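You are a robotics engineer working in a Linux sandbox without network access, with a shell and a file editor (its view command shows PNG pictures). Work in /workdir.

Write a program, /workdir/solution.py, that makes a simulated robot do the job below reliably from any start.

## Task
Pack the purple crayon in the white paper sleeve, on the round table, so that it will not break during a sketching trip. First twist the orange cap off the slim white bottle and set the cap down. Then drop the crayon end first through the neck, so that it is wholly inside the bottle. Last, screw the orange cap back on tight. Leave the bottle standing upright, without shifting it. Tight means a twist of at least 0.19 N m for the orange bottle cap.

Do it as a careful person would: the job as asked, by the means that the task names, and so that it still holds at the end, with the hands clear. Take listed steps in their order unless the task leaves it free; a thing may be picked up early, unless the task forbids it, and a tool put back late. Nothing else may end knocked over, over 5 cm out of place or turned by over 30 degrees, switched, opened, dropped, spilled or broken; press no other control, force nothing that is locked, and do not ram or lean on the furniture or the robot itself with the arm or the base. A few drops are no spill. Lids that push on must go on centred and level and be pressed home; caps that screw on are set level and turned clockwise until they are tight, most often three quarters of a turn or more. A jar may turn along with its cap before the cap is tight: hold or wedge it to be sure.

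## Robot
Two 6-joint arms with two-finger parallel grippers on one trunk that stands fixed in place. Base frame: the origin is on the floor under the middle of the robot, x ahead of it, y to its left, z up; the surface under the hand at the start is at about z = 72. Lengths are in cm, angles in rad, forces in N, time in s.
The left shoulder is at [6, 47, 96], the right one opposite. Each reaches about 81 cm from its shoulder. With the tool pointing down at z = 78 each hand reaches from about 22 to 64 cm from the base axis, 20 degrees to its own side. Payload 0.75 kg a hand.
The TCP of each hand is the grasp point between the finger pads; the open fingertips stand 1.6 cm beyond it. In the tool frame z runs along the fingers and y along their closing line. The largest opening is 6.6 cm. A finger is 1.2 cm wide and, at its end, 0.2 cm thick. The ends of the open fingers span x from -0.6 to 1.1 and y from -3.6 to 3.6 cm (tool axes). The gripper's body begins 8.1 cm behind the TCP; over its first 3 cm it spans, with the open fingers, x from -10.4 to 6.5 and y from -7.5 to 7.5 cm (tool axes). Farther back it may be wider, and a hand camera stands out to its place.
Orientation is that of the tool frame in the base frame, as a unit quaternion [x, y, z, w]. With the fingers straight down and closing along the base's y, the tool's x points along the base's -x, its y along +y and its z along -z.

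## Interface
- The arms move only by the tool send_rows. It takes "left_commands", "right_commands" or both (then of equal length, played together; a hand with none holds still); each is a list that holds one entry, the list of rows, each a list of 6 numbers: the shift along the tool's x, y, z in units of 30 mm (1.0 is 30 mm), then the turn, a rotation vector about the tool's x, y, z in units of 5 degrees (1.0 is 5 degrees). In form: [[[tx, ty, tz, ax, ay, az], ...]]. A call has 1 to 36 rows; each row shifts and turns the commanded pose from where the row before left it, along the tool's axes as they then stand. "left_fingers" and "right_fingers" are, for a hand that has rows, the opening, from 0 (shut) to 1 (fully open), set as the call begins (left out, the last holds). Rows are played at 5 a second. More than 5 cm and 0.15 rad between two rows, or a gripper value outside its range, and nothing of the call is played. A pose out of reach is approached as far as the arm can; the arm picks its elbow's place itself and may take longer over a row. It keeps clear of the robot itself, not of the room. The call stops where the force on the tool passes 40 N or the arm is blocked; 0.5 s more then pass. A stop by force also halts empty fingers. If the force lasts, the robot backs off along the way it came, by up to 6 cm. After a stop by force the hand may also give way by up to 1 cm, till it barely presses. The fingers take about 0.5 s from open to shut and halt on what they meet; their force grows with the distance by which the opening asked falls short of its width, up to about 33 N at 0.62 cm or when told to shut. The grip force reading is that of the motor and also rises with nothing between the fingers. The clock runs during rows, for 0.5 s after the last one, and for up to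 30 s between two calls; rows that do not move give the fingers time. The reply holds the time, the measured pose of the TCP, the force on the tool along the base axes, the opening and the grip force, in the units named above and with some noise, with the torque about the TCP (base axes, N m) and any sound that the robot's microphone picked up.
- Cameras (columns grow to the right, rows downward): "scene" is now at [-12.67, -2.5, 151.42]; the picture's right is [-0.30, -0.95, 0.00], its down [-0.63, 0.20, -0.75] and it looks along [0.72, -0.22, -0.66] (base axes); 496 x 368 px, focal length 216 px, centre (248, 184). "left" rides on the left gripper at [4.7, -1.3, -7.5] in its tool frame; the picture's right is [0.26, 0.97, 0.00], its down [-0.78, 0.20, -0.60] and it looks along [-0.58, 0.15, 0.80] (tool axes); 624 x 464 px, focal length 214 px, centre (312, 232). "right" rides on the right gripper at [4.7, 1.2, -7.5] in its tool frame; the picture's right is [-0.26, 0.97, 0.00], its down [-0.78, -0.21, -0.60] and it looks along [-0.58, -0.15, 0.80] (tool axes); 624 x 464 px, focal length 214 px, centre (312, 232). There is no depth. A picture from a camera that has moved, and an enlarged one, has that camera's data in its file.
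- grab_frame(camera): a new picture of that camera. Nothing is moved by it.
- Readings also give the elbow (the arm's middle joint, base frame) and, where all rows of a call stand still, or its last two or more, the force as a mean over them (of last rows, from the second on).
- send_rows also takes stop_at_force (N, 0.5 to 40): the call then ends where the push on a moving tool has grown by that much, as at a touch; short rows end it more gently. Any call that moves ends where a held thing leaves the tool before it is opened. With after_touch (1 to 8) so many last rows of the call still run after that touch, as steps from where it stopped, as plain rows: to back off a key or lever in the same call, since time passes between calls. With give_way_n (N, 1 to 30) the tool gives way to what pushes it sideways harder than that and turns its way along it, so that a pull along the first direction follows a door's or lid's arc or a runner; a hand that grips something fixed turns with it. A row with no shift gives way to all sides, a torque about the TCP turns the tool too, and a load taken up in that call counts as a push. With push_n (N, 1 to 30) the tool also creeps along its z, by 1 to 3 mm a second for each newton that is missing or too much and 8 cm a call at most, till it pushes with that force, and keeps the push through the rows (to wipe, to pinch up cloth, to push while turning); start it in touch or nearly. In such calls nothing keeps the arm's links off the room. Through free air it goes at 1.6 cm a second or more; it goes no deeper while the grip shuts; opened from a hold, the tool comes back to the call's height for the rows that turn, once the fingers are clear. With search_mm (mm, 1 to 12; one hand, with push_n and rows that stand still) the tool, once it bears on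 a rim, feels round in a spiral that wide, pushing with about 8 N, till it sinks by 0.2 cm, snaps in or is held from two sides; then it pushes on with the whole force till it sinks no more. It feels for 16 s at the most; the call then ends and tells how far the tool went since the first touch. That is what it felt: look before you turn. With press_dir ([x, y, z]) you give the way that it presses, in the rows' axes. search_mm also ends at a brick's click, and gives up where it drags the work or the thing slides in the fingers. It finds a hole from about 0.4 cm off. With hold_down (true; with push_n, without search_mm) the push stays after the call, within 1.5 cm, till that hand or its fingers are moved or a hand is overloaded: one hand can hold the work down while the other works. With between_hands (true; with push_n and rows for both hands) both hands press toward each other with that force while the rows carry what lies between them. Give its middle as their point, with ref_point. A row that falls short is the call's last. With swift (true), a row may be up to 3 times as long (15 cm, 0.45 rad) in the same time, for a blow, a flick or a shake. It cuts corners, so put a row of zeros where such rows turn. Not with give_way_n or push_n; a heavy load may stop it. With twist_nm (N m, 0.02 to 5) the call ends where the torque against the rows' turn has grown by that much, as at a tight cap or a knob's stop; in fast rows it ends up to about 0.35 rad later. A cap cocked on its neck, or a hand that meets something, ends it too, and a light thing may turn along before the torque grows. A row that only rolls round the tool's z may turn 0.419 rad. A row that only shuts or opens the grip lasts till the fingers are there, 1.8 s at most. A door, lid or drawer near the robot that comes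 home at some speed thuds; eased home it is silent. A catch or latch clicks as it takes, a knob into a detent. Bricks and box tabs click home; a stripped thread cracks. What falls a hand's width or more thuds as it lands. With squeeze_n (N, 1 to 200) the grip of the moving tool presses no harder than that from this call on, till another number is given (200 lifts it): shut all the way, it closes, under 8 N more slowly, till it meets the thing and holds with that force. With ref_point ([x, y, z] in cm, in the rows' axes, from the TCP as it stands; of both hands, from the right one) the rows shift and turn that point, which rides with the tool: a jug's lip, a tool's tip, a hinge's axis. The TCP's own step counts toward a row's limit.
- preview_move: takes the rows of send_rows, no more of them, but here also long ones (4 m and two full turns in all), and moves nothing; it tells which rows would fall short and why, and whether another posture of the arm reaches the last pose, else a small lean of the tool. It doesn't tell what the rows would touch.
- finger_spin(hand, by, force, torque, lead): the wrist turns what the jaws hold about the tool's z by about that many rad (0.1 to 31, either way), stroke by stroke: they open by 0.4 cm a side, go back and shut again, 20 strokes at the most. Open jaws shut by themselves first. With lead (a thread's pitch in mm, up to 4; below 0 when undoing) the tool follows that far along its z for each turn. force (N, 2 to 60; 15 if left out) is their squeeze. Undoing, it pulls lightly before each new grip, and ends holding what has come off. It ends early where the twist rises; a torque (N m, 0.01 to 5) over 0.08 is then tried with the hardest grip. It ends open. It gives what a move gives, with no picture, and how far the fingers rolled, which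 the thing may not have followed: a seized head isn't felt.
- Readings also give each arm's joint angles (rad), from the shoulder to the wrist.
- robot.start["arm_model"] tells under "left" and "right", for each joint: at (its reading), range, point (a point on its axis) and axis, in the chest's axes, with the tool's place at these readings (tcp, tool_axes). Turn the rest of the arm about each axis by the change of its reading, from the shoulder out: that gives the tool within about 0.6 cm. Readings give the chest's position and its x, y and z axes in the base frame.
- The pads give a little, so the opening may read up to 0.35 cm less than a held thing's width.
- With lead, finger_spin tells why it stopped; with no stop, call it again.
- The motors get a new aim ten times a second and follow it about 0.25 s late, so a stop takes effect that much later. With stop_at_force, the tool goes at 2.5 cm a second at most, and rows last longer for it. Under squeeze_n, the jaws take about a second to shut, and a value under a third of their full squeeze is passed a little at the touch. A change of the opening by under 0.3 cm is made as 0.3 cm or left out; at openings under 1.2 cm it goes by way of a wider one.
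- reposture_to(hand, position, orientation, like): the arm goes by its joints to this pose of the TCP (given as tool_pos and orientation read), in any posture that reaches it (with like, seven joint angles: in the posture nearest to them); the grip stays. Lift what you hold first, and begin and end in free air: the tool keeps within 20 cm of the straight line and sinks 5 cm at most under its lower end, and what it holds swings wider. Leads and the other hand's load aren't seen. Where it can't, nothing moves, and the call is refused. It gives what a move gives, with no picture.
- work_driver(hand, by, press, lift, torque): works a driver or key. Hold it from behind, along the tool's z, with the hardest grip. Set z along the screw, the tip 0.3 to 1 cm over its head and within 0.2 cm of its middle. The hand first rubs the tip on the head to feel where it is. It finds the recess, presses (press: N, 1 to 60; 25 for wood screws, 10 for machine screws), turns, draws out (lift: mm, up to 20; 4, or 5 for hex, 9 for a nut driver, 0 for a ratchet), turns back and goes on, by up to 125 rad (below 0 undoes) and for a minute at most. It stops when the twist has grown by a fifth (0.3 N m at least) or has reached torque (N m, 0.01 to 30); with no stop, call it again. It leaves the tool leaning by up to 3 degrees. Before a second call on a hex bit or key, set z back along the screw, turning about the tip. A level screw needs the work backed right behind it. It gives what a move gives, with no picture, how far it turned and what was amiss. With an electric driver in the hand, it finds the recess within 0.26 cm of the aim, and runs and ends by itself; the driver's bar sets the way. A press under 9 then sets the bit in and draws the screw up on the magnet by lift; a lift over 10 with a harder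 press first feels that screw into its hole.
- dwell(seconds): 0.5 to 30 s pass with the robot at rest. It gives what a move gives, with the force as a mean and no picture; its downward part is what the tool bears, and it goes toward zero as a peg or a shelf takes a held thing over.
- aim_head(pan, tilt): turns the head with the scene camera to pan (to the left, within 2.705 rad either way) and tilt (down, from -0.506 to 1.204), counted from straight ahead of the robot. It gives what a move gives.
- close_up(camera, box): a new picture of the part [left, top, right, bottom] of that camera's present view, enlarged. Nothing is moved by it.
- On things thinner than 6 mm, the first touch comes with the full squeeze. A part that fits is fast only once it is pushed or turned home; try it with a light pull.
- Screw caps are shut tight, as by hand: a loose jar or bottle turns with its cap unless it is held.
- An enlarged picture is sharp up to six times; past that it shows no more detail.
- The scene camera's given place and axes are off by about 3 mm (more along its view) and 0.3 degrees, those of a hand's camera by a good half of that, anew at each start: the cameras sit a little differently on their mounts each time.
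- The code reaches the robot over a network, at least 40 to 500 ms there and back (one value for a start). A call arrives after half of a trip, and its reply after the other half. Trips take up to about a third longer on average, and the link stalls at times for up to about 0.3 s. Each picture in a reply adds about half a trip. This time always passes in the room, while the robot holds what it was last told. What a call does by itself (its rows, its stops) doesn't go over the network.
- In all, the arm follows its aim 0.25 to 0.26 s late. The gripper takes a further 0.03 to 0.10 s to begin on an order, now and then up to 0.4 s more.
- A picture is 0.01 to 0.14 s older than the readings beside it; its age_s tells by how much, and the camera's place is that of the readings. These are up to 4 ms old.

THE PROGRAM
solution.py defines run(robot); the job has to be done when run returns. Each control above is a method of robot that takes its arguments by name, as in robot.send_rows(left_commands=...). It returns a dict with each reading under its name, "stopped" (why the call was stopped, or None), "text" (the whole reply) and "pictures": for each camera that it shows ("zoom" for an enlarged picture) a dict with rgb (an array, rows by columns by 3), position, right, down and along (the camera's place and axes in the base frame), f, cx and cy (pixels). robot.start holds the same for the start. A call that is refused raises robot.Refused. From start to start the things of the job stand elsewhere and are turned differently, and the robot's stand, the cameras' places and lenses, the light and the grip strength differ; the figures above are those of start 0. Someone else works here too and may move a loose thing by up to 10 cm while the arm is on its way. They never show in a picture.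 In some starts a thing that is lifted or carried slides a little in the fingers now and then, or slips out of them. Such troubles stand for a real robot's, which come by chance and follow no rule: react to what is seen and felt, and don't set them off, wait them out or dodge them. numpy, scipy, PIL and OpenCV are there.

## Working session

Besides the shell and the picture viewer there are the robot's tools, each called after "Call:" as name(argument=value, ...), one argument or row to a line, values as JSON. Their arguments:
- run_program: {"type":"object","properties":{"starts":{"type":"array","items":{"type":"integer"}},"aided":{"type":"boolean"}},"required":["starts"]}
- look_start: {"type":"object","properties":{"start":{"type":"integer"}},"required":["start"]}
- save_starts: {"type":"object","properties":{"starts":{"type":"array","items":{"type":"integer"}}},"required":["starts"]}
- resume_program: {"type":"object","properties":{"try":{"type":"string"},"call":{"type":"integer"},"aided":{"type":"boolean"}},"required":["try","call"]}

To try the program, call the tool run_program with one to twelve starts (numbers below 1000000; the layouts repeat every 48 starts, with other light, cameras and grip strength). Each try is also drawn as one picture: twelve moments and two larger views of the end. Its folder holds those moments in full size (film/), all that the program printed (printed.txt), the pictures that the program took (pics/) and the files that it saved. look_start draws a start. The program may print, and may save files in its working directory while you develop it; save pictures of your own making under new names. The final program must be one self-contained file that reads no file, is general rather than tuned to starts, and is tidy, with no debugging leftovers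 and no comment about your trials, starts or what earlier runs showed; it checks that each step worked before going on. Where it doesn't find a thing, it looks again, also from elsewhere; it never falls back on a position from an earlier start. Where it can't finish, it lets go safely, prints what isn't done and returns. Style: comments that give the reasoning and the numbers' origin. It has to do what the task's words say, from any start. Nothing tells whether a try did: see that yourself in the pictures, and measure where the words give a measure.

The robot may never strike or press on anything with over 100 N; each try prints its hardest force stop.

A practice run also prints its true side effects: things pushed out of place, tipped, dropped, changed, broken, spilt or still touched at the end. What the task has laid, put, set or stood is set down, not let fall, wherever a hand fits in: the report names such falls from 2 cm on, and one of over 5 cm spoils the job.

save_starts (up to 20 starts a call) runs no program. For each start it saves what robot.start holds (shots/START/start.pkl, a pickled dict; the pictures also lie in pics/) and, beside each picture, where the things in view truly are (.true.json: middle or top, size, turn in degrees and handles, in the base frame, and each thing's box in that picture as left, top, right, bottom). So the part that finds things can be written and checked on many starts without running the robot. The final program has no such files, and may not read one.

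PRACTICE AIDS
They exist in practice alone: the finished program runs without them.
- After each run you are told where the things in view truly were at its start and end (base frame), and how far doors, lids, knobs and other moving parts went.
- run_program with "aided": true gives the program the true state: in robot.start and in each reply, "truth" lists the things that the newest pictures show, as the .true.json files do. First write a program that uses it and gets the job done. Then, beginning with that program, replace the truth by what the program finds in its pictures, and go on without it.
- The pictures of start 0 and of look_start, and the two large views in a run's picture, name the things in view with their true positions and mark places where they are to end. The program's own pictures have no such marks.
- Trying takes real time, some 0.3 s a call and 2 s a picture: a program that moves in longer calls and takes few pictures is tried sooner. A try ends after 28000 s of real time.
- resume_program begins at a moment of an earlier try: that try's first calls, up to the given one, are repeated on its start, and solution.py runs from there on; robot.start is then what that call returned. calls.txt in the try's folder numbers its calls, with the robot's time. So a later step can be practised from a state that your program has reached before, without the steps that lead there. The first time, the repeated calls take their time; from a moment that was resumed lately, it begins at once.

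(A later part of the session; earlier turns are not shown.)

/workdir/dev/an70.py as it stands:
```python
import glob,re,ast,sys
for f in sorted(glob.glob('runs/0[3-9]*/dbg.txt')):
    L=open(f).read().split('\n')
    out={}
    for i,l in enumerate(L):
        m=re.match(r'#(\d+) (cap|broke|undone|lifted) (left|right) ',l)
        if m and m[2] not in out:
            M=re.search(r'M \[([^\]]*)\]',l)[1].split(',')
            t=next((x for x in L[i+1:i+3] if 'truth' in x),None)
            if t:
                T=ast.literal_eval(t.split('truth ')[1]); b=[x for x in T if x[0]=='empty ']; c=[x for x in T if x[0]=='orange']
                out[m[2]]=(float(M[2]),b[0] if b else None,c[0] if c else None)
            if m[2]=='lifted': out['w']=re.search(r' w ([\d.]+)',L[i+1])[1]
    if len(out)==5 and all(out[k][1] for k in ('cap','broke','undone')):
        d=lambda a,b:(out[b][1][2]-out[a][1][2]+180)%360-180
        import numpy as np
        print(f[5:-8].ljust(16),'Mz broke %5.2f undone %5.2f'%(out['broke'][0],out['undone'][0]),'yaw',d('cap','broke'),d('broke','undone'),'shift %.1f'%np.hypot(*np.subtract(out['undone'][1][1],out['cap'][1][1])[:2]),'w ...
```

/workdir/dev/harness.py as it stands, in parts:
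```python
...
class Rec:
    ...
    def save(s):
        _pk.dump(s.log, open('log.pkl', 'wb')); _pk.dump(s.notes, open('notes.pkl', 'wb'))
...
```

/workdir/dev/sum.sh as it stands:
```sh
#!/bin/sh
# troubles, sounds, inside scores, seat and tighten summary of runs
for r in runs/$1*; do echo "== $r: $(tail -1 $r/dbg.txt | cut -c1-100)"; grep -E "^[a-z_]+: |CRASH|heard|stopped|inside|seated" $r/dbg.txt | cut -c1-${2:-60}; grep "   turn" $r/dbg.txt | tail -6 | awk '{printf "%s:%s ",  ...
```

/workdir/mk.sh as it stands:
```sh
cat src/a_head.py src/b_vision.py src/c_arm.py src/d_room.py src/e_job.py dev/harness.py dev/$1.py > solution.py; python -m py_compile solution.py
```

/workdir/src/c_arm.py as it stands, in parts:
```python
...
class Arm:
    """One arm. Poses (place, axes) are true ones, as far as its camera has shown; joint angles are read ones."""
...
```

Call:
run_program(
  starts=[122,123,124,125,126,127,128,129,144,146],
  aided=true,
)

```text
start 122: the program ran to its end; ended at 380 s after 271 calls; force stops 0; side effects: none; picture: runs/061_start122/film.png
truly, at the start (base frame, cm): empty varnish bottle middle [50.2, -17.0, 79.5], turned 134.0 degrees; crayon middle [36.4, -11.0, 72.4], turned 130.0 degrees; orange bottle cap middle [50.2, -17.0, 86.6], turned 134.0 degrees; white bottle cap middle [30.0, -47.1, 73.1], turned -135.0 degrees; narrow white paintbrush middle [62.2, 4.0, 79.2], turned -157.0 degrees; water tub middle [39.7, -66.0, 78.2], turned -153.0 degrees; wide orange flat paintbrush middle [65.4, 11.1, 83.9], turned -107.0 degrees; black round paintbrush middle [67.0, 1.4, 84.4], turned -153.0 degrees; capped round paintbrush middle [68.4, 2.9, 85.7], turned -147.0 degrees; wide white paintbrush middle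 [65.2, 4.1, 79.3], turned -138.0 degrees; fine round paintbrush middle [67.3, 2.5, 83.2], turned -130.0 degrees
truly, at the end (base frame, cm): empty varnish bottle middle [50.5, -16.7, 79.5], turned 129.0 degrees; crayon middle [50.6, -17.0, 77.0], turned 137.0 degrees; white bottle cap middle [30.0, -47.1, 73.1], turned -135.0 degrees; orange bottle cap middle [50.5, -16.7, 86.6], turned -152.0 degrees; water tub middle [39.7, -66.0, 78.2], turned -153.0 degrees
truly, parts that move: charcoal box tray slides from 0 (shut) to 82 (open) mm: 0 at the start, 0 to 0 on the way, 0 at the end

start 123: the program ran to its end; ended at 373 s after 259 calls; force stops 0; side effects: none; picture: runs/061_start123/film.png
truly, at the start (base frame, cm): empty varnish bottle middle [49.4, -19.2, 79.5], turned -1.0 degrees; crayon middle [52.5, 5.3, 72.4], turned -77.0 degrees; orange bottle cap middle [49.4, -19.2, 86.6], turned -1.0 degrees; white bottle cap middle [30.0, -40.0, 73.1], turned -135.0 degrees; narrow white paintbrush middle [62.2, 11.1, 79.2], turned -157.0 degrees; black round paintbrush middle [67.0, 8.5, 84.4], turned -153.0 degrees
truly, at the end (base frame, cm): empty varnish bottle middle [49.5, -18.9, 79.5], turned 2.0 degrees; crayon middle [49.7, -18.8, 77.0], turned -128.0 degrees; white bottle cap middle [30.0, -40.0, 73.1], turned -135.0 degrees; orange bottle cap middle [49.5, -18.9, 86.6], turned 85.0 degrees; water tub middle [39.7, -59.0, 78.2], turned -153.0 degrees; paint tube middle [54.6, -48.5, 72.7], turned 130.0 degrees
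truly, parts that move: charcoal box tray slides from 0 (shut) to 82 (open) mm: 0 at the start, 0 to 0 on the way, 0 at the end

start 124: the program ran to its end; ended at 248 s after 197 calls; force stops 0; side effects: none; picture: runs/061_start124/film.png
truly, at the start (base frame, cm): empty varnish bottle middle [34.9, -19.3, 79.5], turned -38.0 degrees; crayon middle [31.7, -5.0, 72.4], turned 64.0 degrees; orange bottle cap middle [34.9, -19.3, 86.6], turned -38.0 degrees; water tub middle [39.7, -59.0, 78.2], turned -153.0 degrees; wide orange flat paintbrush middle [65.4, 18.1, 83.9], turned -107.0 degrees; white bottle cap middle [30.0, -40.0, 73.1], turned -135.0 degrees
truly, at the end (base frame, cm): empty varnish bottle middle [34.9, -19.5, 79.5], turned -38.0 degrees; orange bottle cap middle [34.9, -19.5, 86.6], turned 51.0 degrees; white bottle cap middle [30.0, -40.0, 73.1], turned -135.0 degrees; water tub middle [39.7, -59.0, 78.2], turned -153.0 degrees
truly, parts that move: charcoal box tray slides from 0 (shut) to 82 (open) mm: 0 at the start, 0 to 0 on the way, 0 at the end

start 125: the program ran to its end; ended at 272 s after 216 calls; force stops 0; side effects: none; picture: runs/061_start125/film.png
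truly, at the start (base frame, cm): empty varnish bottle middle [34.2, -18.0, 79.5], turned 67.0 degrees; crayon middle [28.9, -3.2, 72.4], turned 75.0 degrees; orange bottle cap middle [34.2, -18.0, 86.6], turned 67.0 degrees; white bottle cap middle [26.4, -43.6, 73.1], turned -135.0 degrees; water tub middle [36.2, -62.5, 78.2], turned -153.0 degrees; tube cap middle [54.7, -49.0, 73.1], turned 130.0 degrees; paint tube middle [51.1, -52.1, 72.7], turned 130.0 degrees; tube cap middle [56.2, -50.8, 73.1], turned 130.0 degrees; paint tube middle [52.6, -53.8, 72.7], turned 130.0 degrees; tube cap middle [57.8, -52.5, 73.1], turned 130.0 degrees; paint tube middle [61.7, -42.4, 72.7], turned 131.0 degrees; paint tube middle [54.2, -55.6, 72.7], turned 130.0 degrees; paint tube middle [63.1, -44.3, 72.7], turned 131.0 degrees; paint tube middle [55.6, -57.5, 72.7], turned 130.0 degrees; paint tube middle [64.8, -46.0, 72.7], turned 131.0 degrees
truly, at the end (base frame, cm): empty varnish bottle middle [34.2, -18.2, 79.5], turned 72.0 degrees; orange bottle cap middle [34.2, -18.2, 86.6], turned 157.0 degrees; white bottle cap middle [26.4, -43.6, 73.1], turned -135.0 degrees; water tub middle [36.2, -62.5, 78.2], turned -153.0 degrees; paint tube middle [51.1, -52.1, 72.7], turned 130.0 degrees
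truly, parts that move: charcoal box tray slides from 0 (shut) to 82 (open) mm: 0 at the start, 0 to 0 on the way, 0 at the end

start 126: the program ran to its end; ended at 326 s after 241 calls; force stops 0; side effects: none; picture: runs/061_start126/film.png
truly, at the start (base frame, cm): empty varnish bottle middle [61.1, -18.5, 79.5], turned 114.0 degrees; crayon middle [42.9, 10.1, 72.4], turned -142.0 degrees; orange bottle cap middle [61.1, -18.5, 86.6], turned 114.0 degrees; white bottle cap middle [33.5, -43.6, 73.1], turned -135.0 degrees
truly, at the end (base frame, cm): empty varnish bottle middle [61.2, -18.4, 79.5], turned 115.0 degrees; crayon middle [60.7, -18.2, 77.0], turned 3.0 degrees; white bottle cap middle [33.5, -43.6, 73.1], turned -135.0 degrees; water tub middle [43.3, -62.5, 78.2], turned -153.0 degrees; orange bottle cap middle [61.2, -18.4, 86.6], turned -153.0 degrees
truly, parts that move: charcoal box tray slides from 0 (shut) to 82 (open) mm: 0 at the start, 0 to 0 on the way, 0 at the end

start 127: the program ran to its end; ended at 357 s after 243 calls; force stops 0; side effects: none; picture: runs/061_start127/film.png
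truly, at the start (base frame, cm): empty varnish bottle middle [52.4, -3.6, 79.5], turned -50.0 degrees; crayon middle [30.6, 8.4, 72.4], turned 43.0 degrees; orange bottle cap middle [52.4, -3.6, 86.6], turned -50.0 degrees; white bottle cap middle [30.0, -40.0, 73.1], turned -135.0 degrees
truly, at the end (base frame, cm): empty varnish bottle middle [52.6, -3.4, 79.5], turned -41.0 degrees; crayon middle [52.5, -3.7, 77.0], turned 0.0 degrees; white bottle cap middle [30.0, -40.0, 73.1], turned -135.0 degrees; water tub middle [39.7, -59.0, 78.2], turned -153.0 degrees; paint tube middle [54.6, -48.5, 72.7], turned 130.0 degrees
truly, parts that move: charcoal box tray slides from 0 (shut) to 82 (open) mm: 0 at the start, 0 to 0 on the way, 0 at the end

start 128: the program ran to its end; ended at 327 s after 252 calls; force stops 0; side effects: none; picture: runs/061_start128/film.png
truly, at the start (base frame, cm): empty varnish bottle middle [44.1, -3.5, 79.5], turned 144.0 degrees; crayon middle [37.6, -6.8, 72.4], turned -48.0 degrees; orange bottle cap middle [44.1, -3.5, 86.6], turned 144.0 degrees; white bottle cap middle [30.0, -40.0, 73.1], turned -135.0 degrees
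truly, at the end (base frame, cm): empty varnish bottle middle [44.3, -3.2, 79.5], turned 142.0 degrees; crayon middle [44.4, -2.9, 77.0], turned -108.0 degrees; white bottle cap middle [30.0, -40.0, 73.1], turned -135.0 degrees; water tub middle [39.7, -59.0, 78.2], turned -153.0 degrees; orange bottle cap middle [44.3, -3.2, 86.6], turned -134.0 degrees; paint tube middle [54.6, -48.5, 72.7], turned 130.0 degrees

start 129: the program ran to its end; ended at 357 s after 247 calls; force stops 0; side effects: none; picture: runs/061_start129/film.png
truly, at the start (base frame, cm): empty varnish bottle middle [50.4, -1.1, 79.5], turned -101.0 degrees; crayon middle [40.5, 9.3, 72.4], turned -130.0 degrees; orange bottle cap middle [50.4, -1.1, 86.6], turned -101.0 degrees; narrow white paintbrush middle [62.2, 11.1, 79.2], turned -157.0 degrees; wide orange flat paintbrush middle [65.4, 18.1, 83.9], turned -107.0 degrees; dark flat paintbrush middle [66.9, 16.8, 83.5], turned -115.0 degrees; black round paintbrush middle [67.0, 8.5, 84.4], turned -153.0 degrees; capped round paintbrush middle [68.4, 10.0, 85.7], turned -147.0 degrees; wide white paintbrush middle [65.2, 11.2, 79.3], turned -138.0 degrees; small dark flat paintbrush middle [66.5, 16.0, 81.7], turned -114.0 degrees; fine round paintbrush middle [67.3, 9.6, 83.2], turned -130.0 degrees; medium flat paintbrush middle [67.2, 14.9, 82.1], turned -99.0 degrees; orange round paintbrush middle [68.5, 12.0, 84.0], turned -142.0 degrees; red brush pot middle [63.2, 12.6, 77.0], turned -135.0 degrees
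truly, at the end (base frame, cm): empty varnish bottle middle [50.7, -0.8, 79.5], turned -97.0 degrees; crayon middle [50.9, -0.7, 77.0], turned -157.0 degrees; white bottle cap middle [30.0, -40.0, 73.1], turned -135.0 degrees; water tub middle [39.7, -59.0, 78.2], turned -153.0 degrees

start 144: the program ran to its end; ended at 300 s after 237 calls; force stops 0; side effects: none; picture: runs/061_start144/film.png
truly, at the start (base frame, cm): empty varnish bottle middle [54.2, -12.2, 79.5], turned -52.0 degrees; crayon middle [39.4, 1.5, 72.4], turned 23.0 degrees; orange bottle cap middle [54.2, -12.2, 86.6], turned -52.0 degrees; white bottle cap middle [30.0, -40.0, 73.1], turned -135.0 degrees; narrow white paintbrush middle [62.2, 11.1, 79.2], turned -157.0 degrees; black round paintbrush middle [67.0, 8.5, 84.4], turned -153.0 degrees; capped round paintbrush middle [68.4, 10.0, 85.7], turned -147.0 degrees; wide white paintbrush middle [65.2, 11.2, 79.3], turned -138.0 degrees; wide orange flat paintbrush middle [65.4, 18.2, 83.9], turned -107.0 degrees
truly, at the end (base frame, cm): empty varnish bottle middle [54.3, -12.0, 79.5], turned -50.0 degrees; crayon middle [54.2, -12.1, 77.0], turned 50.0 degrees; white bottle cap middle [30.0, -40.0, 73.1], turned -135.0 degrees; water tub middle [39.8, -59.0, 78.2], turned -153.0 degrees; orange bottle cap middle [54.3, -12.0, 86.6], turned 37.0 degrees; paint tube middle [54.6, -48.5, 72.7], turned 130.0 degrees
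truly, parts that move: charcoal box tray slides from 0 (shut) to 82 (open) mm: 0 at the start, 0 to 0 on the way, 0 at the end

start 146: the program ran to its end; ended at 387 s after 242 calls; force stops 0; side effects: none; picture: runs/061_start146/film.png
truly, at the start (base frame, cm): empty varnish bottle middle [41.4, -22.6, 79.5], turned 176.0 degrees; crayon middle [36.6, 10.5, 72.4], turned 81.0 degrees; orange bottle cap middle [41.4, -22.6, 86.6], turned 176.0 degrees; white bottle cap middle [30.0, -40.0, 73.1], turned -135.0 degrees; narrow white paintbrush middle [62.2, 11.1, 79.2], turned -157.0 degrees; black round paintbrush middle [67.0, 8.5, 84.4], turned -153.0 degrees
truly, at the end (base frame, cm): empty varnish bottle middle [41.4, -22.6, 79.5], turned 174.0 degrees; crayon middle [41.3, -22.6, 76.9], turned 178.0 degrees; orange bottle cap middle [41.4, -22.6, 86.6], turned -101.0 degrees; white bottle cap middle [30.0, -40.0, 73.1], turned -135.0 degrees; water tub middle [39.7, -59.0, 78.2], turned -153.0 degrees; paint tube middle [54.6, -48.5, 72.7], turned 130.0 degrees
truly, parts that move: charcoal box tray slides from 0 (shut) to 82 (open) mm: 0 at the start, 0 to 0 on the way, 0 at the end
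```

```bash
cd /workdir && sh dev/sum.sh 061 70 | grep -v "heard: thud"; python dev/an70.py | tail -10; for r in 124 125 127 129; do grep truth runs/061_start$r/dbg.txt | tail -2 | cut -c1-170; done
```

```text
== runs/061_start122: Done.
pack: the crayon is not where it was
    inside [0.94 1.   1.   0.94 0.96]
#202 seated 13.54 right t 272.9 pos [ 47.62 -13.57  87.28] F [7.4, 6.6
4.50:0.24 4.58:0.27 4.66:0.37 4.74:0.37 4.82:0.37 4.90:0.43 
== runs/061_start123: Done.
uncap: the crayon is not where it was
    inside [0.9  0.98 0.94 0.94 0.9 ]
#196 seated 13.49 right t 271.9 pos [ 47.75 -13.32  87.63] F [6.6, 5.6
3.90:0.04 4.20:0.07 4.50:0.28 4.58:0.36 4.66:0.36 4.74:0.45 
== runs/061_start124: Done.
    inside [0.54 0.71 0.73 0.73 0.69]
#165 seated 13.45 right t 201.7 pos [ 35.77 -19.56  87.66] F [-0.3, -2
3.16:0.00 3.46:0.01 3.76:0.13 4.06:0.02 4.36:0.10 4.66:0.47 
== runs/061_start125: Done.
pack: the crayon is not where it was
    inside [0.98 1.   1.   0.94 0.77]
#182 seated 13.58 right t 224.8 pos [ 35.1  -18.07  87.55] F [4.2, 3.6
3.60:0.17 3.68:0.12 3.98:0.13 4.28:0.13 4.58:0.24 4.66:0.45 
== runs/061_start126: Done.
    inside [0.81 0.98 0.94 0.94 0.83]
#184 seated 13.58 right t 238.1 pos [ 49.23 -11.53  87.42] F [1.6, 1.3
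3.60:0.07 3.90:0.04 4.20:0.08 4.50:0.27 4.58:0.32 4.66:0.44 
== runs/061_start127: Done.
    inside [0.85 1.   1.   0.94 0.71]
#183 seated 13.48 right t 259.3 pos [46.83 -8.8  87.44] F [-1.2, -1.7,
3.90:0.06 4.20:0.03 4.50:0.22 4.58:0.32 4.66:0.34 4.74:0.38 
== runs/061_start128: Done.
    inside [0.81 1.   0.96 0.9  0.9 ]
#187 seated 13.43 right t 234.8 pos [45.13 -7.02 87.74] F [9.2, 9.1, 4
3.90:0.12 4.20:0.08 4.50:0.29 4.58:0.32 4.66:0.36 4.74:0.40 
== runs/061_start129: Done.
    inside [0.83 1.   0.98 0.94 0.92]
#188 seated 13.61 right t 264.8 pos [44.57 -6.44 87.69] F [3.9, 4.4, 6
3.60:0.07 3.90:0.04 4.20:0.04 4.50:0.25 4.58:0.29 4.66:0.42 
== runs/061_start144: Done.
    inside [0.96 0.94 0.9  0.85 0.83]
#185 seated 13.52 right t 225.3 pos [ 48.77 -12.01  87.49] F [-7.8, -6
3.60:0.12 3.90:0.03 4.20:0.06 4.50:0.27 4.58:0.32 4.66:0.45 
== runs/061_start146: Done.
    inside [0.73 0.96 0.94 0.92 0.88]
#188 seated 13.44 right t 292.4 pos [ 39.57 -18.09  87.65] F [4.8, 3.5
3.90:0.00 4.20:0.11 4.50:0.18 4.58:0.29 4.66:0.34 4.74:0.41 
061_start122     Mz broke -0.10 undone -0.03 yaw 5.0 0.0 shift 0.1 w 2.74 capz 86.9
061_start123     Mz broke -0.12 undone -0.12 yaw 6.0 0.0 shift 0.2 w 2.67 capz 87.1
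061_start124     Mz broke -0.01 undone  0.00 yaw 0.0 0.0 shift 0.0 w 2.63 capz 87.1
061_start125     Mz broke  0.02 undone -0.11 yaw 5.0 0.0 shift 0.1 w 2.65 capz 87.0
061_start126     Mz broke -0.06 undone -0.05 yaw 6.0 0.0 shift 0.1 w 2.58 capz 87.2
061_start127     Mz broke -0.11 undone -0.03 yaw 10.0 0.0 shift 0.3 w 2.62 capz 87.0
061_start128     Mz broke -0.05 undone  0.00 yaw 0.0 0.0 shift 0.1 w 2.69 capz 87.0
061_start129     Mz broke -0.10 undone -0.05 yaw 0.0 0.0 shift 0.0 w 2.64 capz 87.0
061_start144     Mz broke -0.13 undone -0.01 yaw 4.0 0.0 shift 0.1 w 2.59 capz 87.1
061_start146     Mz broke -0.01 undone -0.06 yaw 5.0 -1.0 shift 0.3 w 2.7 capz 87.0
   truth [('empty ', [34.9, -19.5, 79.5], -38.0, 0), ('orange', [34.9, -19.5, 86.6], 51.0, 0), ('crayon', [34.9, -19.5, 77.0], -152.0, 90)]
   truth [('empty ', [34.9, -19.5, 79.5], -38.0, 0), ('orange', [34.9, -19.5, 86.6], 51.0, 0), ('crayon', [34.9, -19.5, 77.0], -152.0, 90)]
   truth [('empty ', [34.2, -18.2, 79.5], 72.0, 0), ('orange', [34.2, -18.2, 86.6], 157.0, 0)]
   truth [('empty ', [34.2, -18.2, 79.5], 72.0, 0), ('orange', [34.2, -18.2, 86.6], 157.0, 0)]
   truth [('empty ', [52.5, -3.5, 79.5], -41.0, 1), ('orange', [52.4, -3.5, 86.6], 36.0, 1), ('crayon', [52.4, -3.7, 77.0], -165.0, 90)]
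   truth [('empty ', [52.6, -3.4, 79.5], -41.0, 0), ('crayon', [52.5, -3.7, 77.0], 0.0, 90)]
   truth [('empty ', [50.3, -1.2, 79.6], -97.0, 3), ('orange', [50.1, -1.5, 86.6], -6.0, 3), ('crayon', [50.1, -1.4, 77.0], 56.0, 95)]
   truth [('empty ', [50.7, -0.8, 79.5], -97.0, 0), ('crayon', [50.9, -0.7, 77.0], -157.0, 83)]
```

```bash
cd /workdir && grep -B9 -A12 "^pack: " runs/061_start122/dbg.txt | grep -v -E "travel|settle" | cut -c1-150; grep truth runs/061_start122/dbg.txt | sed 's/.*crayon/crayon/' | uniq | head; grep truth runs/061_start125/dbg.txt | grep crayon | tail -2 | cut -c1-170
```

```text
    locate 2 (([ 47.56, -13.54,  72.  ]), ([0., 1.]))
    locate 2 (([ 47.56, -13.54,  72.  ]), ([1.  , 0.88]))
    locate 1 (([ 55.17, -26.67,  72.  ]), ([1.]))
    locate 3 (([ 39.17, -14.05,  72.42]), ([0.18, 1.  , 0.8 ]))
grasp left 0.4583333333333333 22 -1 7.650444305472447
    locate 3 (([ 39.37, -14.2 ,  72.49]), ([0.7 , 0.97, 0.92]))
    locate 3 None
pack: the crayon is not where it was
    locate 2 (([ 47.56, -13.54,  72.  ]), ([0., 1.]))
    locate 2 (([ 47.56, -13.54,  72.  ]), ([1.  , 0.94]))
    locate 3 (([ 33.47, -20.2 ,  72.42]), ([0.27, 1.  , 1.  ]))
    locate 2 (([ 47.56, -13.54,  72.  ]), ([0., 1.]))
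    locate 2 (([ 47.56, -13.54,  72.  ]), ([1., 1.]))
    locate 1 (([ 55.16, -26.68,  72.  ]), ([1.]))
    locate 3 (([ 33.47, -20.2 ,  72.42]), ([0.22, 1.  , 0.83]))
grasp right 0.125 22 1 6.016478538067917
    locate 3 (([ 33.43, -20.12,  72.43]), ([0.32, 0.99, 1.  ]))
crayon', [36.4, -11.0, 72.4], 130.0, 0)]
crayon', [30.9, -17.1, 72.4], 131.0, 59)]
crayon', [47.8, -14.1, 96.1], -144.0, 90)]
crayon', [47.6, -13.8, 92.7], -60.0, 91)]
crayon', [47.7, -13.8, 90.0], -56.0, 91)]
crayon', [47.8, -13.8, 88.8], -43.0, 91)]
crayon', [48.1, -14.1, 77.1], 156.0, 84)]
crayon', [48.2, -14.1, 77.1], 158.0, 84)]
crayon', [48.1, -14.1, 77.0], 158.0, 84)]
crayon', [48.1, -13.9, 77.0], 156.0, 82)]
   truth [('empty ', [34.1, -18.0, 79.5], 72.0, 0), ('orange', [40.7, -31.3, 73.2], 40.0, 0), ('crayon', [34.2, -18.1, 90.1], -149.0, 90)]
   truth [('empty ', [34.1, -18.0, 79.5], 72.0, 0), ('orange', [40.7, -31.3, 73.2], 40.0, 0), ('crayon', [34.1, -18.0, 88.5], 6.0, 90)]
```

```bash
cd /workdir && cat dev/weak.py dev/blind.py; cat > dev/short.py <<'EOF'

_roll = Arm.roll; _n = [0]
def _short(self, by, rate, rise=0.0):
    if by < -5 and not _n[0]:
        _n[0] = 1; by, rise = -3.0, rise * 0.55
    _roll(self, by, rate, rise)
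Arm.roll = _short
_run = run
def run(robot):
    robot=Rec(robot)
    try: _run(robot)
    finally: robot.save()
EOF
sh mk.sh short
```

```text
_grip = Arm.grip; _n = [0, 0]
def _mode(arm): return int(arm.link.robot.start['truth'][0]['centre'][0] > 43)
def _g(self, squeeze, width, spare=0.25):
    if width == BOTTLE_WIDTH and _n[0] == 0 and _mode(self):
        _n[0] = 1
        squeeze = 18
        print('WEAK', squeeze)
    return _grip(self, squeeze, width, spare)
Arm.grip = _g
_roll = Arm.roll
def _r(self, by, rate, rise=0.0):
    if not _mode(self) and by < -2 and rise and _n[1] < 2:
        _n[1] += 1; by, rise = by / 4, rise / 4; print('SHORT')
    _roll(self, by, rate, rise)
    if self.link.now['time_s'] < 200: state(self, 'roll'); tr(self.link, 1)
Arm.roll = _r
_run = run
def run(robot):
    robot=Rec(robot)
    try: _run(robot)
    finally: robot.save()

_init = Scene.__init__
def _i(self, link):
    _init(self, link); self.dazzled = True
Scene.__init__ = _i
_run = run
def run(robot):
    robot=Rec(robot)
    try: _run(robot)
    finally: robot.save()
```

Call:
run_program(
  starts=[148,153,155],
  aided=true,
)

```text
start 148: the program ran to its end; ended at 352 s after 240 calls; force stops 0; side effects: none; picture: runs/062_start148/film.png
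truly, at the start (base frame, cm): empty varnish bottle middle [38.8, -19.6, 79.5], turned 82.0 degrees; crayon middle [40.7, 4.8, 72.4], turned -97.0 degrees; orange bottle cap middle [38.8, -19.6, 86.6], turned 82.0 degrees; white bottle cap middle [30.0, -47.1, 73.1], turned -135.0 degrees; narrow white paintbrush middle [62.2, 4.0, 79.2], turned -157.0 degrees; wide orange flat paintbrush middle [65.4, 11.1, 83.9], turned -107.0 degrees; black round paintbrush middle [67.0, 1.4, 84.4], turned -153.0 degrees; capped round paintbrush middle [68.4, 2.9, 85.7], turned -147.0 degrees; wide white paintbrush middle [65.2, 4.1, 79.3], turned -138.0 degrees; dark flat paintbrush middle [66.9, 9.7, 83.5], turned -115.0 degrees; fine round paintbrush middle [67.3, 2.5, 83.2], turned -130.0 degrees; small dark flat paintbrush middle [66.5, 8.9, 81.7], turned -114.0 degrees; brown round paintbrush middle [67.7, 2.9, 82.8], turned -130.0 degrees; linseed oil bottle middle [72.8, -19.9, 79.1], turned -170.0 degrees; medium flat paintbrush middle [67.2, 7.9, 82.1], turned -99.0 degrees; paint tube middle [54.6, -55.6, 72.7], turned 130.0 degrees
truly, at the end (base frame, cm): empty varnish bottle middle [38.8, -20.0, 79.5], turned 85.0 degrees; crayon middle [38.7, -20.0, 77.0], turned 24.0 degrees; orange bottle cap middle [38.8, -20.0, 86.6], turned 14.0 degrees; white bottle cap middle [30.0, -47.1, 73.1], turned -135.0 degrees; water tub middle [39.7, -66.0, 78.2], turned -153.0 degrees

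start 153: the program ran to its end; ended at 412 s after 263 calls; force stops 0; side effects: none; picture: runs/062_start153/film.png
truly, at the start (base frame, cm): empty varnish bottle middle [39.0, -15.7, 79.5], turned 86.0 degrees; crayon middle [31.5, 7.2, 72.4], turned -150.0 degrees; orange bottle cap middle [39.0, -15.7, 86.6], turned 86.0 degrees; white bottle cap middle [30.0, -40.0, 73.1], turned -135.0 degrees; narrow white paintbrush middle [62.2, 11.1, 79.2], turned -157.0 degrees; black round paintbrush middle [67.0, 8.5, 84.4], turned -153.0 degrees; wide orange flat paintbrush middle [65.4, 18.1, 83.9], turned -107.0 degrees; capped round paintbrush middle [68.4, 10.0, 85.7], turned -147.0 degrees
truly, at the end (base frame, cm): empty varnish bottle middle [38.7, -16.1, 79.5], turned 86.0 degrees; crayon middle [38.8, -15.8, 77.0], turned -120.0 degrees; orange bottle cap middle [38.7, -16.1, 86.6], turned 7.0 degrees; white bottle cap middle [30.0, -40.0, 73.1], turned -135.0 degrees; water tub middle [39.7, -59.0, 78.2], turned -153.0 degrees
truly, parts that move: charcoal box tray slides from 0 (shut) to 82 (open) mm: 0 at the start, 0 to 0 on the way, 0 at the end

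start 155: the program ran to its end; ended at 340 s after 262 calls; force stops 0; side effects: none; picture: runs/062_start155/film.png
truly, at the start (base frame, cm): empty varnish bottle middle [42.6, -4.4, 79.5], turned -156.0 degrees; crayon middle [41.4, 9.0, 72.4], turned -36.0 degrees; orange bottle cap middle [42.6, -4.4, 86.6], turned -156.0 degrees
truly, at the end (base frame, cm): empty varnish bottle middle [42.7, -4.1, 79.5], turned -149.0 degrees; crayon middle [42.7, -4.0, 76.9], turned -39.0 degrees; white bottle cap middle [30.0, -40.0, 73.1], turned -135.0 degrees; water tub middle [39.8, -59.0, 78.2], turned -153.0 degrees; orange bottle cap middle [42.7, -4.1, 86.6], turned 138.0 degrees; paint tube middle [54.6, -48.5, 72.7], turned 130.0 degrees
```

```bash
cd /workdir && sh dev/sum.sh 062 70 | grep -v "heard: thud"; for r in 148 153 155; do grep -A2 -E "undone|lifted" runs/062_start$r/dbg.txt | grep -v "^--" | cut -c1-125 | grep -v sink| head -10; echo; done
```

```text
== runs/062_start148: Done.
uncap: the bottle comes up with its cap
    inside [0.98 1.   0.94 0.9  0.88]
#205 seated 13.44 right t 296.5 pos [ 39.04 -19.96  87.73] F [2.0, 2.3
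4.20:0.00 4.50:0.20 4.58:0.37 4.66:0.30 4.74:0.31 4.82:0.44 
== runs/062_start153: Done.
uncap: the bottle comes up with its cap
    inside [0.83 0.98 0.94 0.9  0.9 ]
#204 seated 14.54 right t 317.3 pos [ 39.26 -15.98  88.43] F [-0.6, -1
#213 seated 14.21 right t 330.1 pos [ 39.46 -15.93  88.37] F [8.4, 7.1
#223 seated 14.71 right t 343.4 pos [ 39.72 -15.79  88.44] F [11.4, 9.
#230 seated 13.70 right t 354.4 pos [ 39.32 -15.98  87.44] F [-3.3, -2
3.90:0.01 4.20:0.03 4.50:0.28 4.58:0.32 4.66:0.31 4.74:0.38 
== runs/062_start155: Done.
uncap: the bottle comes up with its cap
    inside [0.73 1.   1.   0.94 0.96]
#207 seated 13.34 right t 263.6 pos [43.17 -4.85 87.45] F [-1.5, -2.1,
3.60:0.12 3.90:0.07 4.20:0.00 4.50:0.28 4.58:0.34 4.66:0.38 
#63 undone right t 87.3 pos [ 38.99 -19.6   87.66] F [-0.2, -0.3, -2.4] M [0.15, 0.15, -0.1] w 2.95 31.1 q [0.688, 0.374, 0.0
   truth [('empty ', [38.9, -19.6, 79.5], 83.0, 0), ('orange', [38.9, -19.6, 86.8], -70.0, 1), ('crayon', [40.7, 4.8, 72.4], 
#65 lifted right t 89.9 pos [ 38.82 -19.74  88.01] F [5.0, 2.9, -7.6] M [-0.13, 0.03, -0.04] w 2.95 30.7 q [0.688, 0.374, 0.0
#65  left t 89.9 pos [ 38.84 -19.98  81.85] F [-1.6, 1.6, 2.4] M [-0.05, 0.08, 0.01] w 2.6 30.6 q [1.107, 1.173, 0.0, 1.016, 
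   truth [('empty ', [38.7, -19.9, 79.9], 83.0, 1), ('orange', [38.7, -19.8, 87.2], -70.0, 1), ('crayon', [40.7, 4.8, 72.4], 
#101 undone right t 148.6 pos [ 38.7  -19.87  87.9 ] F [-1.9, -1.9, -6.7] M [0.15, -0.32, 0.02] w 2.98 31.2 q [0.688, 0.36, 0
   truth [('empty ', [38.7, -19.9, 79.5], 87.0, 1), ('orange', [38.6, -19.9, 87.2], -72.0, 1), ('crayon', [40.7, 4.8, 72.4], 
#103 lifted right t 151.2 pos [ 38.59 -19.96  89.14] F [1.9, -0.1, -1.3] M [-0.14, 0.33, 0.0] w 2.98 30.9 q [0.688, 0.337, 0.
#103  left t 151.2 pos [ 38.83 -20.07  81.58] F [-1.7, 1.9, 1.5] M [0.06, 0.01, -0.04] w 2.62 30.7 q [1.107, 1.178, 0.0, 1.00
   truth [('empty ', [38.7, -19.9, 79.5], 87.0, 1), ('orange', [38.5, -20.0, 88.4], -72.0, 1), ('crayon', [40.7, 4.8, 72.4], 

#63 undone right t 93.0 pos [ 39.   -16.12  87.46] F [-6.2, -5.6, -4.4] M [0.22, -0.11, -0.09] w 2.97 32.9 q [0.761, 0.447, 0
   truth [('empty ', [38.9, -15.9, 79.5], 86.0, 1), ('orange', [38.8, -16.0, 86.9], -68.0, 1), ('crayon', [31.5, 7.2, 72.4], 
#65 lifted right t 95.7 pos [ 38.92 -16.25  87.87] F [-4.2, -3.3, -10.3] M [0.35, -0.48, 0.05] w 2.97 33.0 q [0.761, 0.447, 0
#65  left t 95.7 pos [ 38.85 -16.36  81.83] F [-2.3, 1.2, 2.6] M [-0.06, 0.1, 0.04] w 2.7 33.0 q [1.115, 1.08, 0.0, 1.232, -0
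   truth [('empty ', [38.7, -16.1, 80.0], 85.0, 0), ('orange', [38.7, -16.1, 87.3], -68.0, 0), ('crayon', [31.5, 7.2, 72.4], 
#101 undone right t 160.1 pos [ 38.91 -15.98  87.68] F [-1.5, -0.6, -2.8] M [-0.02, -0.08, 0.03] w 2.97 33.2 q [0.766, 0.452,
   truth [('empty ', [38.8, -15.8, 79.5], 90.0, 1), ('orange', [38.8, -15.7, 87.2], -71.0, 1), ('crayon', [31.5, 7.2, 72.4], 
#103 lifted right t 163.0 pos [ 38.85 -16.04  88.53] F [-3.3, -2.8, -4.4] M [0.26, -0.08, -0.01] w 2.97 33.2 q [0.766, 0.442,
#103  left t 163.0 pos [ 39.08 -16.28  81.39] F [-0.4, 1.2, 0.9] M [0.12, 0.0, 0.0] w 2.61 33.2 q [1.112, 1.087, 0.0, 1.225, 
   truth [('empty ', [38.8, -15.8, 79.5], 90.0, 1), ('orange', [38.8, -15.8, 88.0], -71.0, 1), ('crayon', [31.5, 7.2, 72.4], 

#64 undone right t 77.0 pos [42.4  -4.24 87.77] F [3.2, 5.2, -0.4] M [0.14, 0.05, -0.09] w 2.96 32.8 q [0.873, 0.813, 0.0, 0.
   truth [('empty ', [42.4, -4.4, 79.6], -150.0, 1), ('orange', [42.3, -4.3, 86.9], 49.0, 1), ('crayon', [41.4, 9.0, 72.4], -
#66 lifted right t 79.0 pos [42.37 -4.35 88.26] F [19.5, 23.5, 0.3] M [-0.27, 0.11, -0.03] w 2.96 32.8 q [0.873, 0.813, 0.0, 
#66  left t 79.0 pos [42.88 -4.54 81.89] F [-2.0, 1.4, 1.8] M [-0.28, -0.17, -0.06] w 2.58 31.0 q [0.976, 0.927, 0.0, 1.646, 
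   truth [('empty ', [42.4, -4.6, 80.1], -150.0, 2), ('orange', [42.2, -4.4, 87.4], 49.0, 1), ('crayon', [41.4, 9.0, 72.4], -
#103 undone right t 133.3 pos [42.78 -4.78 88.11] F [4.6, 5.2, -0.2] M [-0.16, 0.04, -0.04] w 2.96 32.5 q [0.857, 0.798, 0.0,
   truth [('empty ', [42.7, -4.7, 79.6], -150.0, 1), ('orange', [42.7, -4.7, 87.4], 43.0, 0), ('crayon', [41.4, 9.0, 72.4], -
#105 lifted right t 135.3 pos [42.73 -4.82 88.94] F [12.0, 13.7, 1.1] M [-0.08, 0.11, -0.05] w 2.96 32.7 q [0.857, 0.796, 0.0
#105  left t 135.3 pos [42.95 -4.31 81.35] F [0.3, -0.4, 0.2] M [0.18, 0.0, -0.03] w 2.74 32.9 q [0.974, 0.934, 0.0, 1.648, -
   truth [('empty ', [42.7, -4.7, 79.6], -150.0, 1), ('orange', [42.7, -4.8, 88.3], 43.0, 0), ('crayon', [41.4, 9.0, 72.4], -
```

```bash
cd /workdir && ls && cp -r src old/src_1015 && grep -E "  seat|seated|truth" runs/062_start153/dbg.txt | cut -c1-200 | tail -40
```

```text
__pycache__
dev
final.sh
lay.py
m.png
m2.png
m_010_start17.png
m_010_start19.png
mk.sh
mont.py
old
pics
runs
shots
solution.py
src
start0
   truth [('empty ', [39.1, -15.7, 79.5], 90.0, 1), ('orange', [39.0, -15.6, 86.9], -30.0, 1), ('crayon', [31.5, 7.2, 72.4], -150.0, 0)]
   truth [('empty ', [38.8, -15.8, 79.5], 90.0, 1), ('orange', [38.8, -15.7, 87.2], -71.0, 1), ('crayon', [31.5, 7.2, 72.4], -150.0, 0)]
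   truth [('empty ', [38.8, -15.8, 79.5], 90.0, 1), ('orange', [38.8, -15.8, 88.0], -71.0, 1), ('crayon', [31.5, 7.2, 72.4], -150.0, 0)]
   truth [('empty ', [38.9, -15.9, 79.5], 90.0, 0), ('orange', [45.5, -29.2, 73.2], -109.0, 0), ('crayon', [31.5, 7.2, 72.4], -150.0, 0)]
   truth [('empty ', [38.9, -15.9, 79.5], 90.0, 0), ('crayon', [31.6, 7.2, 72.4], -150.0, 5)]
   truth [('empty ', [38.9, -15.9, 79.5], 90.0, 0), ('orange', [45.5, -29.2, 73.2], -109.0, 0), ('crayon', [38.4, -15.9, 96.5], -164.0, 90)]
   truth [('empty ', [38.9, -15.9, 79.5], 90.0, 0), ('orange', [45.5, -29.2, 73.2], -109.0, 0), ('crayon', [38.8, -15.9, 93.2], -3.0, 90)]
   truth [('empty ', [38.9, -15.9, 79.5], 90.0, 0), ('orange', [45.5, -29.2, 73.2], -109.0, 0), ('crayon', [38.8, -15.9, 89.9], 63.0, 90)]
   truth [('empty ', [38.9, -15.9, 79.5], 90.0, 0), ('orange', [45.5, -29.2, 73.2], -109.0, 0), ('crayon', [38.8, -15.9, 88.3], 66.0, 90)]
   truth [('empty ', [38.8, -15.9, 79.5], 90.0, 0), ('orange', [45.5, -29.2, 73.2], -109.0, 0), ('crayon', [38.8, -15.6, 77.0], -102.0, 92)]
   truth [('empty ', [38.8, -16.0, 79.6], 90.0, 0), ('orange', [45.5, -29.2, 73.3], -109.0, 1), ('crayon', [38.9, -15.7, 77.1], -102.0, 92)]
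  seat 0 [ 0.02 -0.06  2.08] [ 0.2 -0.6] off [-1.39 -1.43  0.01] 18.93 [ 38.99 -16.41  72.  ] [-0.3  0.6] [0.7] [0.86 0.53]
   truth [('empty ', [38.8, -16.0, 79.6], 90.0, 0), ('orange', [37.4, -17.5, 92.4], -90.0, 1), ('crayon', [38.8, -15.7, 77.1], -102.0, 92)]
  seat 0 [-0.11 -0.04  2.  ] [ 0.2 -0.5] off [-0.19 -0.21  0.01] 15.51 [ 38.59 -16.59  71.96] [1.4 1.6] [0.78] [0.62 0.  ]
   truth [('empty ', [38.8, -16.0, 79.6], 90.0, 0), ('orange', [38.7, -16.2, 88.9], -90.0, 2), ('crayon', [38.8, -15.7, 77.1], -102.0, 92)]
  seat 0 [-0.09 -0.03  1.98] [ 0.1 -0.4] off [-0.08 -0.06  0.01] 15.85 [ 38.51 -16.63  71.94] [1.8 1.9] [0.78] [0.62 0.  ]
   truth [('empty ', [38.8, -16.0, 79.6], 90.0, 0), ('orange', [38.8, -16.0, 89.2], -90.0, 3), ('crayon', [38.8, -15.7, 77.1], -103.0, 92)]
#204 seated 14.54 right t 317.3 pos [ 39.26 -15.98  88.43] F [-0.6, -1.3, 3.2] M [0.2, -0.23, -0.01] w 2.97 33.3 q [0.757, 0.461, 0.0, 1.513, -0.021, 1.21, -2.796]
   truth [('empty ', [38.8, -16.0, 79.5], 90.0, 0), ('orange', [39.2, -15.7, 87.8], -86.0, 14), ('crayon', [38.9, -15.7, 77.0], -104.0, 92)]
  seat 1 [-0.27 -0.06  2.32] [ 1.2 -2.2] off [-0.23  0.03  0.02] 15.17 [ 38.48 -16.64  71.9 ] [2.2 2.1] [0.58] [0.64 0.  ]
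   truth [('empty ', [38.8, -16.0, 79.5], 90.0, 0), ('orange', [39.0, -15.8, 88.8], -86.0, 15), ('crayon', [38.9, -15.7, 77.0], -104.0, 92)]
  seat 1 [-0.27 -0.07  2.32] [ 1.  -1.9] off [0.03 0.01 0.01] 15.68 [ 38.46 -16.62  71.89] [2.5 2. ] [0.55] [0.6 0. ]
   truth [('empty ', [38.8, -16.0, 79.5], 90.0, 0), ('orange', [39.3, -15.8, 89.3], -86.0, 15), ('crayon', [38.9, -15.7, 77.0], -104.0, 92)]
#213 seated 14.21 right t 330.1 pos [ 39.46 -15.93  88.37] F [8.4, 7.1, 7.3] M [0.2, 0.05, -0.06] w 2.97 32.5 q [0.752, 0.478, 0.0, 1.485, -0.012, 1.237, -2.8]
   truth [('empty ', [38.8, -16.0, 79.5], 90.0, 1), ('orange', [39.4, -15.7, 87.8], -86.0, 17), ('crayon', [38.9, -15.7, 77.0], -106.0, 92)]
  seat 2 [-0.39 -0.12  2.36] [ 5.3 -2.8] off [-0.36 -0.22  0.02] 15.52 [ 38.44 -16.64  71.88] [2.5 2.1] [0.62] [0.63 0.  ]
   truth [('empty ', [38.8, -16.0, 79.5], 90.0, 0), ('orange', [39.2, -15.8, 89.2], -85.0, 18), ('crayon', [38.9, -15.7, 77.0], -105.0, 92)]
  seat 2 [-0.27 -0.04  1.9 ] [14.2 -1.4] off [ 0.15 -0.08 -0.01] 15.93 [ 38.36 -16.65  71.89] [2.9 2.2] [0.86] [0.56 0.  ]
   truth [('empty ', [38.8, -16.0, 79.5], 90.0, 0), ('orange', [39.6, -15.7, 89.1], -85.0, 18), ('crayon', [38.9, -15.7, 77.0], -105.0, 92)]
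  seat 2 [-0.27 -0.02  1.9 ] [14.3 -1.3] off [ 0.1   0.04 -0.01] 15.56 [ 38.37 -16.66  71.89] [2.9 2.3] [0.86] [0.58 0.  ]
   truth [('empty ', [38.8, -16.0, 79.5], 90.0, 0), ('orange', [39.5, -15.6, 88.7], -85.0, 18), ('crayon', [38.9, -15.7, 77.0], -105.0, 92)]
#223 seated 14.71 right t 343.4 pos [ 39.72 -15.79  88.44] F [11.4, 9.8, 8.3] M [-0.26, 0.36, -0.01] w 2.97 33.0 q [0.75, 0.494, 0.0, 1.457, -0.012, 1.264, -2.801]
   truth [('empty ', [38.8, -16.0, 79.5], 90.0, 0), ('orange', [39.6, -15.5, 87.9], -85.0, 18), ('crayon', [38.9, -15.7, 77.0], -106.0, 92)]
  seat 3 [-0.26 -0.03  1.9 ] [14.8 -1.6] off [ 0.05 -0.    0.  ] 15.46 [ 38.36 -16.65  71.88] [2.8 2.2] [0.88] [0.58 0.  ]
   truth [('empty ', [38.8, -16.0, 79.5], 90.0, 0), ('orange', [39.3, -15.7, 88.6], -85.0, 18), ('crayon', [38.9, -15.7, 77.0], -105.0, 92)]
#230 seated 13.70 right t 354.4 pos [ 39.32 -15.98  87.44] F [-3.3, -2.5, 2.7] M [0.0, 0.07, -0.05] w 2.97 32.5 q [0.752, 0.492, 0.0, 1.497, -0.012, 1.22, -2.8]
   truth [('empty ', [38.9, -15.9, 79.5], 90.0, 1), ('orange', [39.2, -15.7, 86.8], -84.0, 20), ('crayon', [38.9, -15.6, 77.0], -110.0, 91)]
   truth [('empty ', [38.8, -16.0, 79.7], 86.0, 3), ('orange', [39.0, -15.7, 86.8], 7.0, 3), ('crayon', [38.8, -15.7, 77.1], -114.0, 92)]
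   truth [('empty ', [38.7, -16.1, 79.5], 86.0, 0), ('orange', [38.7, -16.1, 86.6], 7.0, 0), ('crayon', [38.8, -15.8, 77.0], -120.0, 91)]
   truth [('empty ', [38.7, -16.1, 79.5], 86.0, 0), ('orange', [38.7, -16.1, 86.6], 7.0, 0), ('crayon', [38.8, -15.8, 77.0], -120.0, 91)]
```

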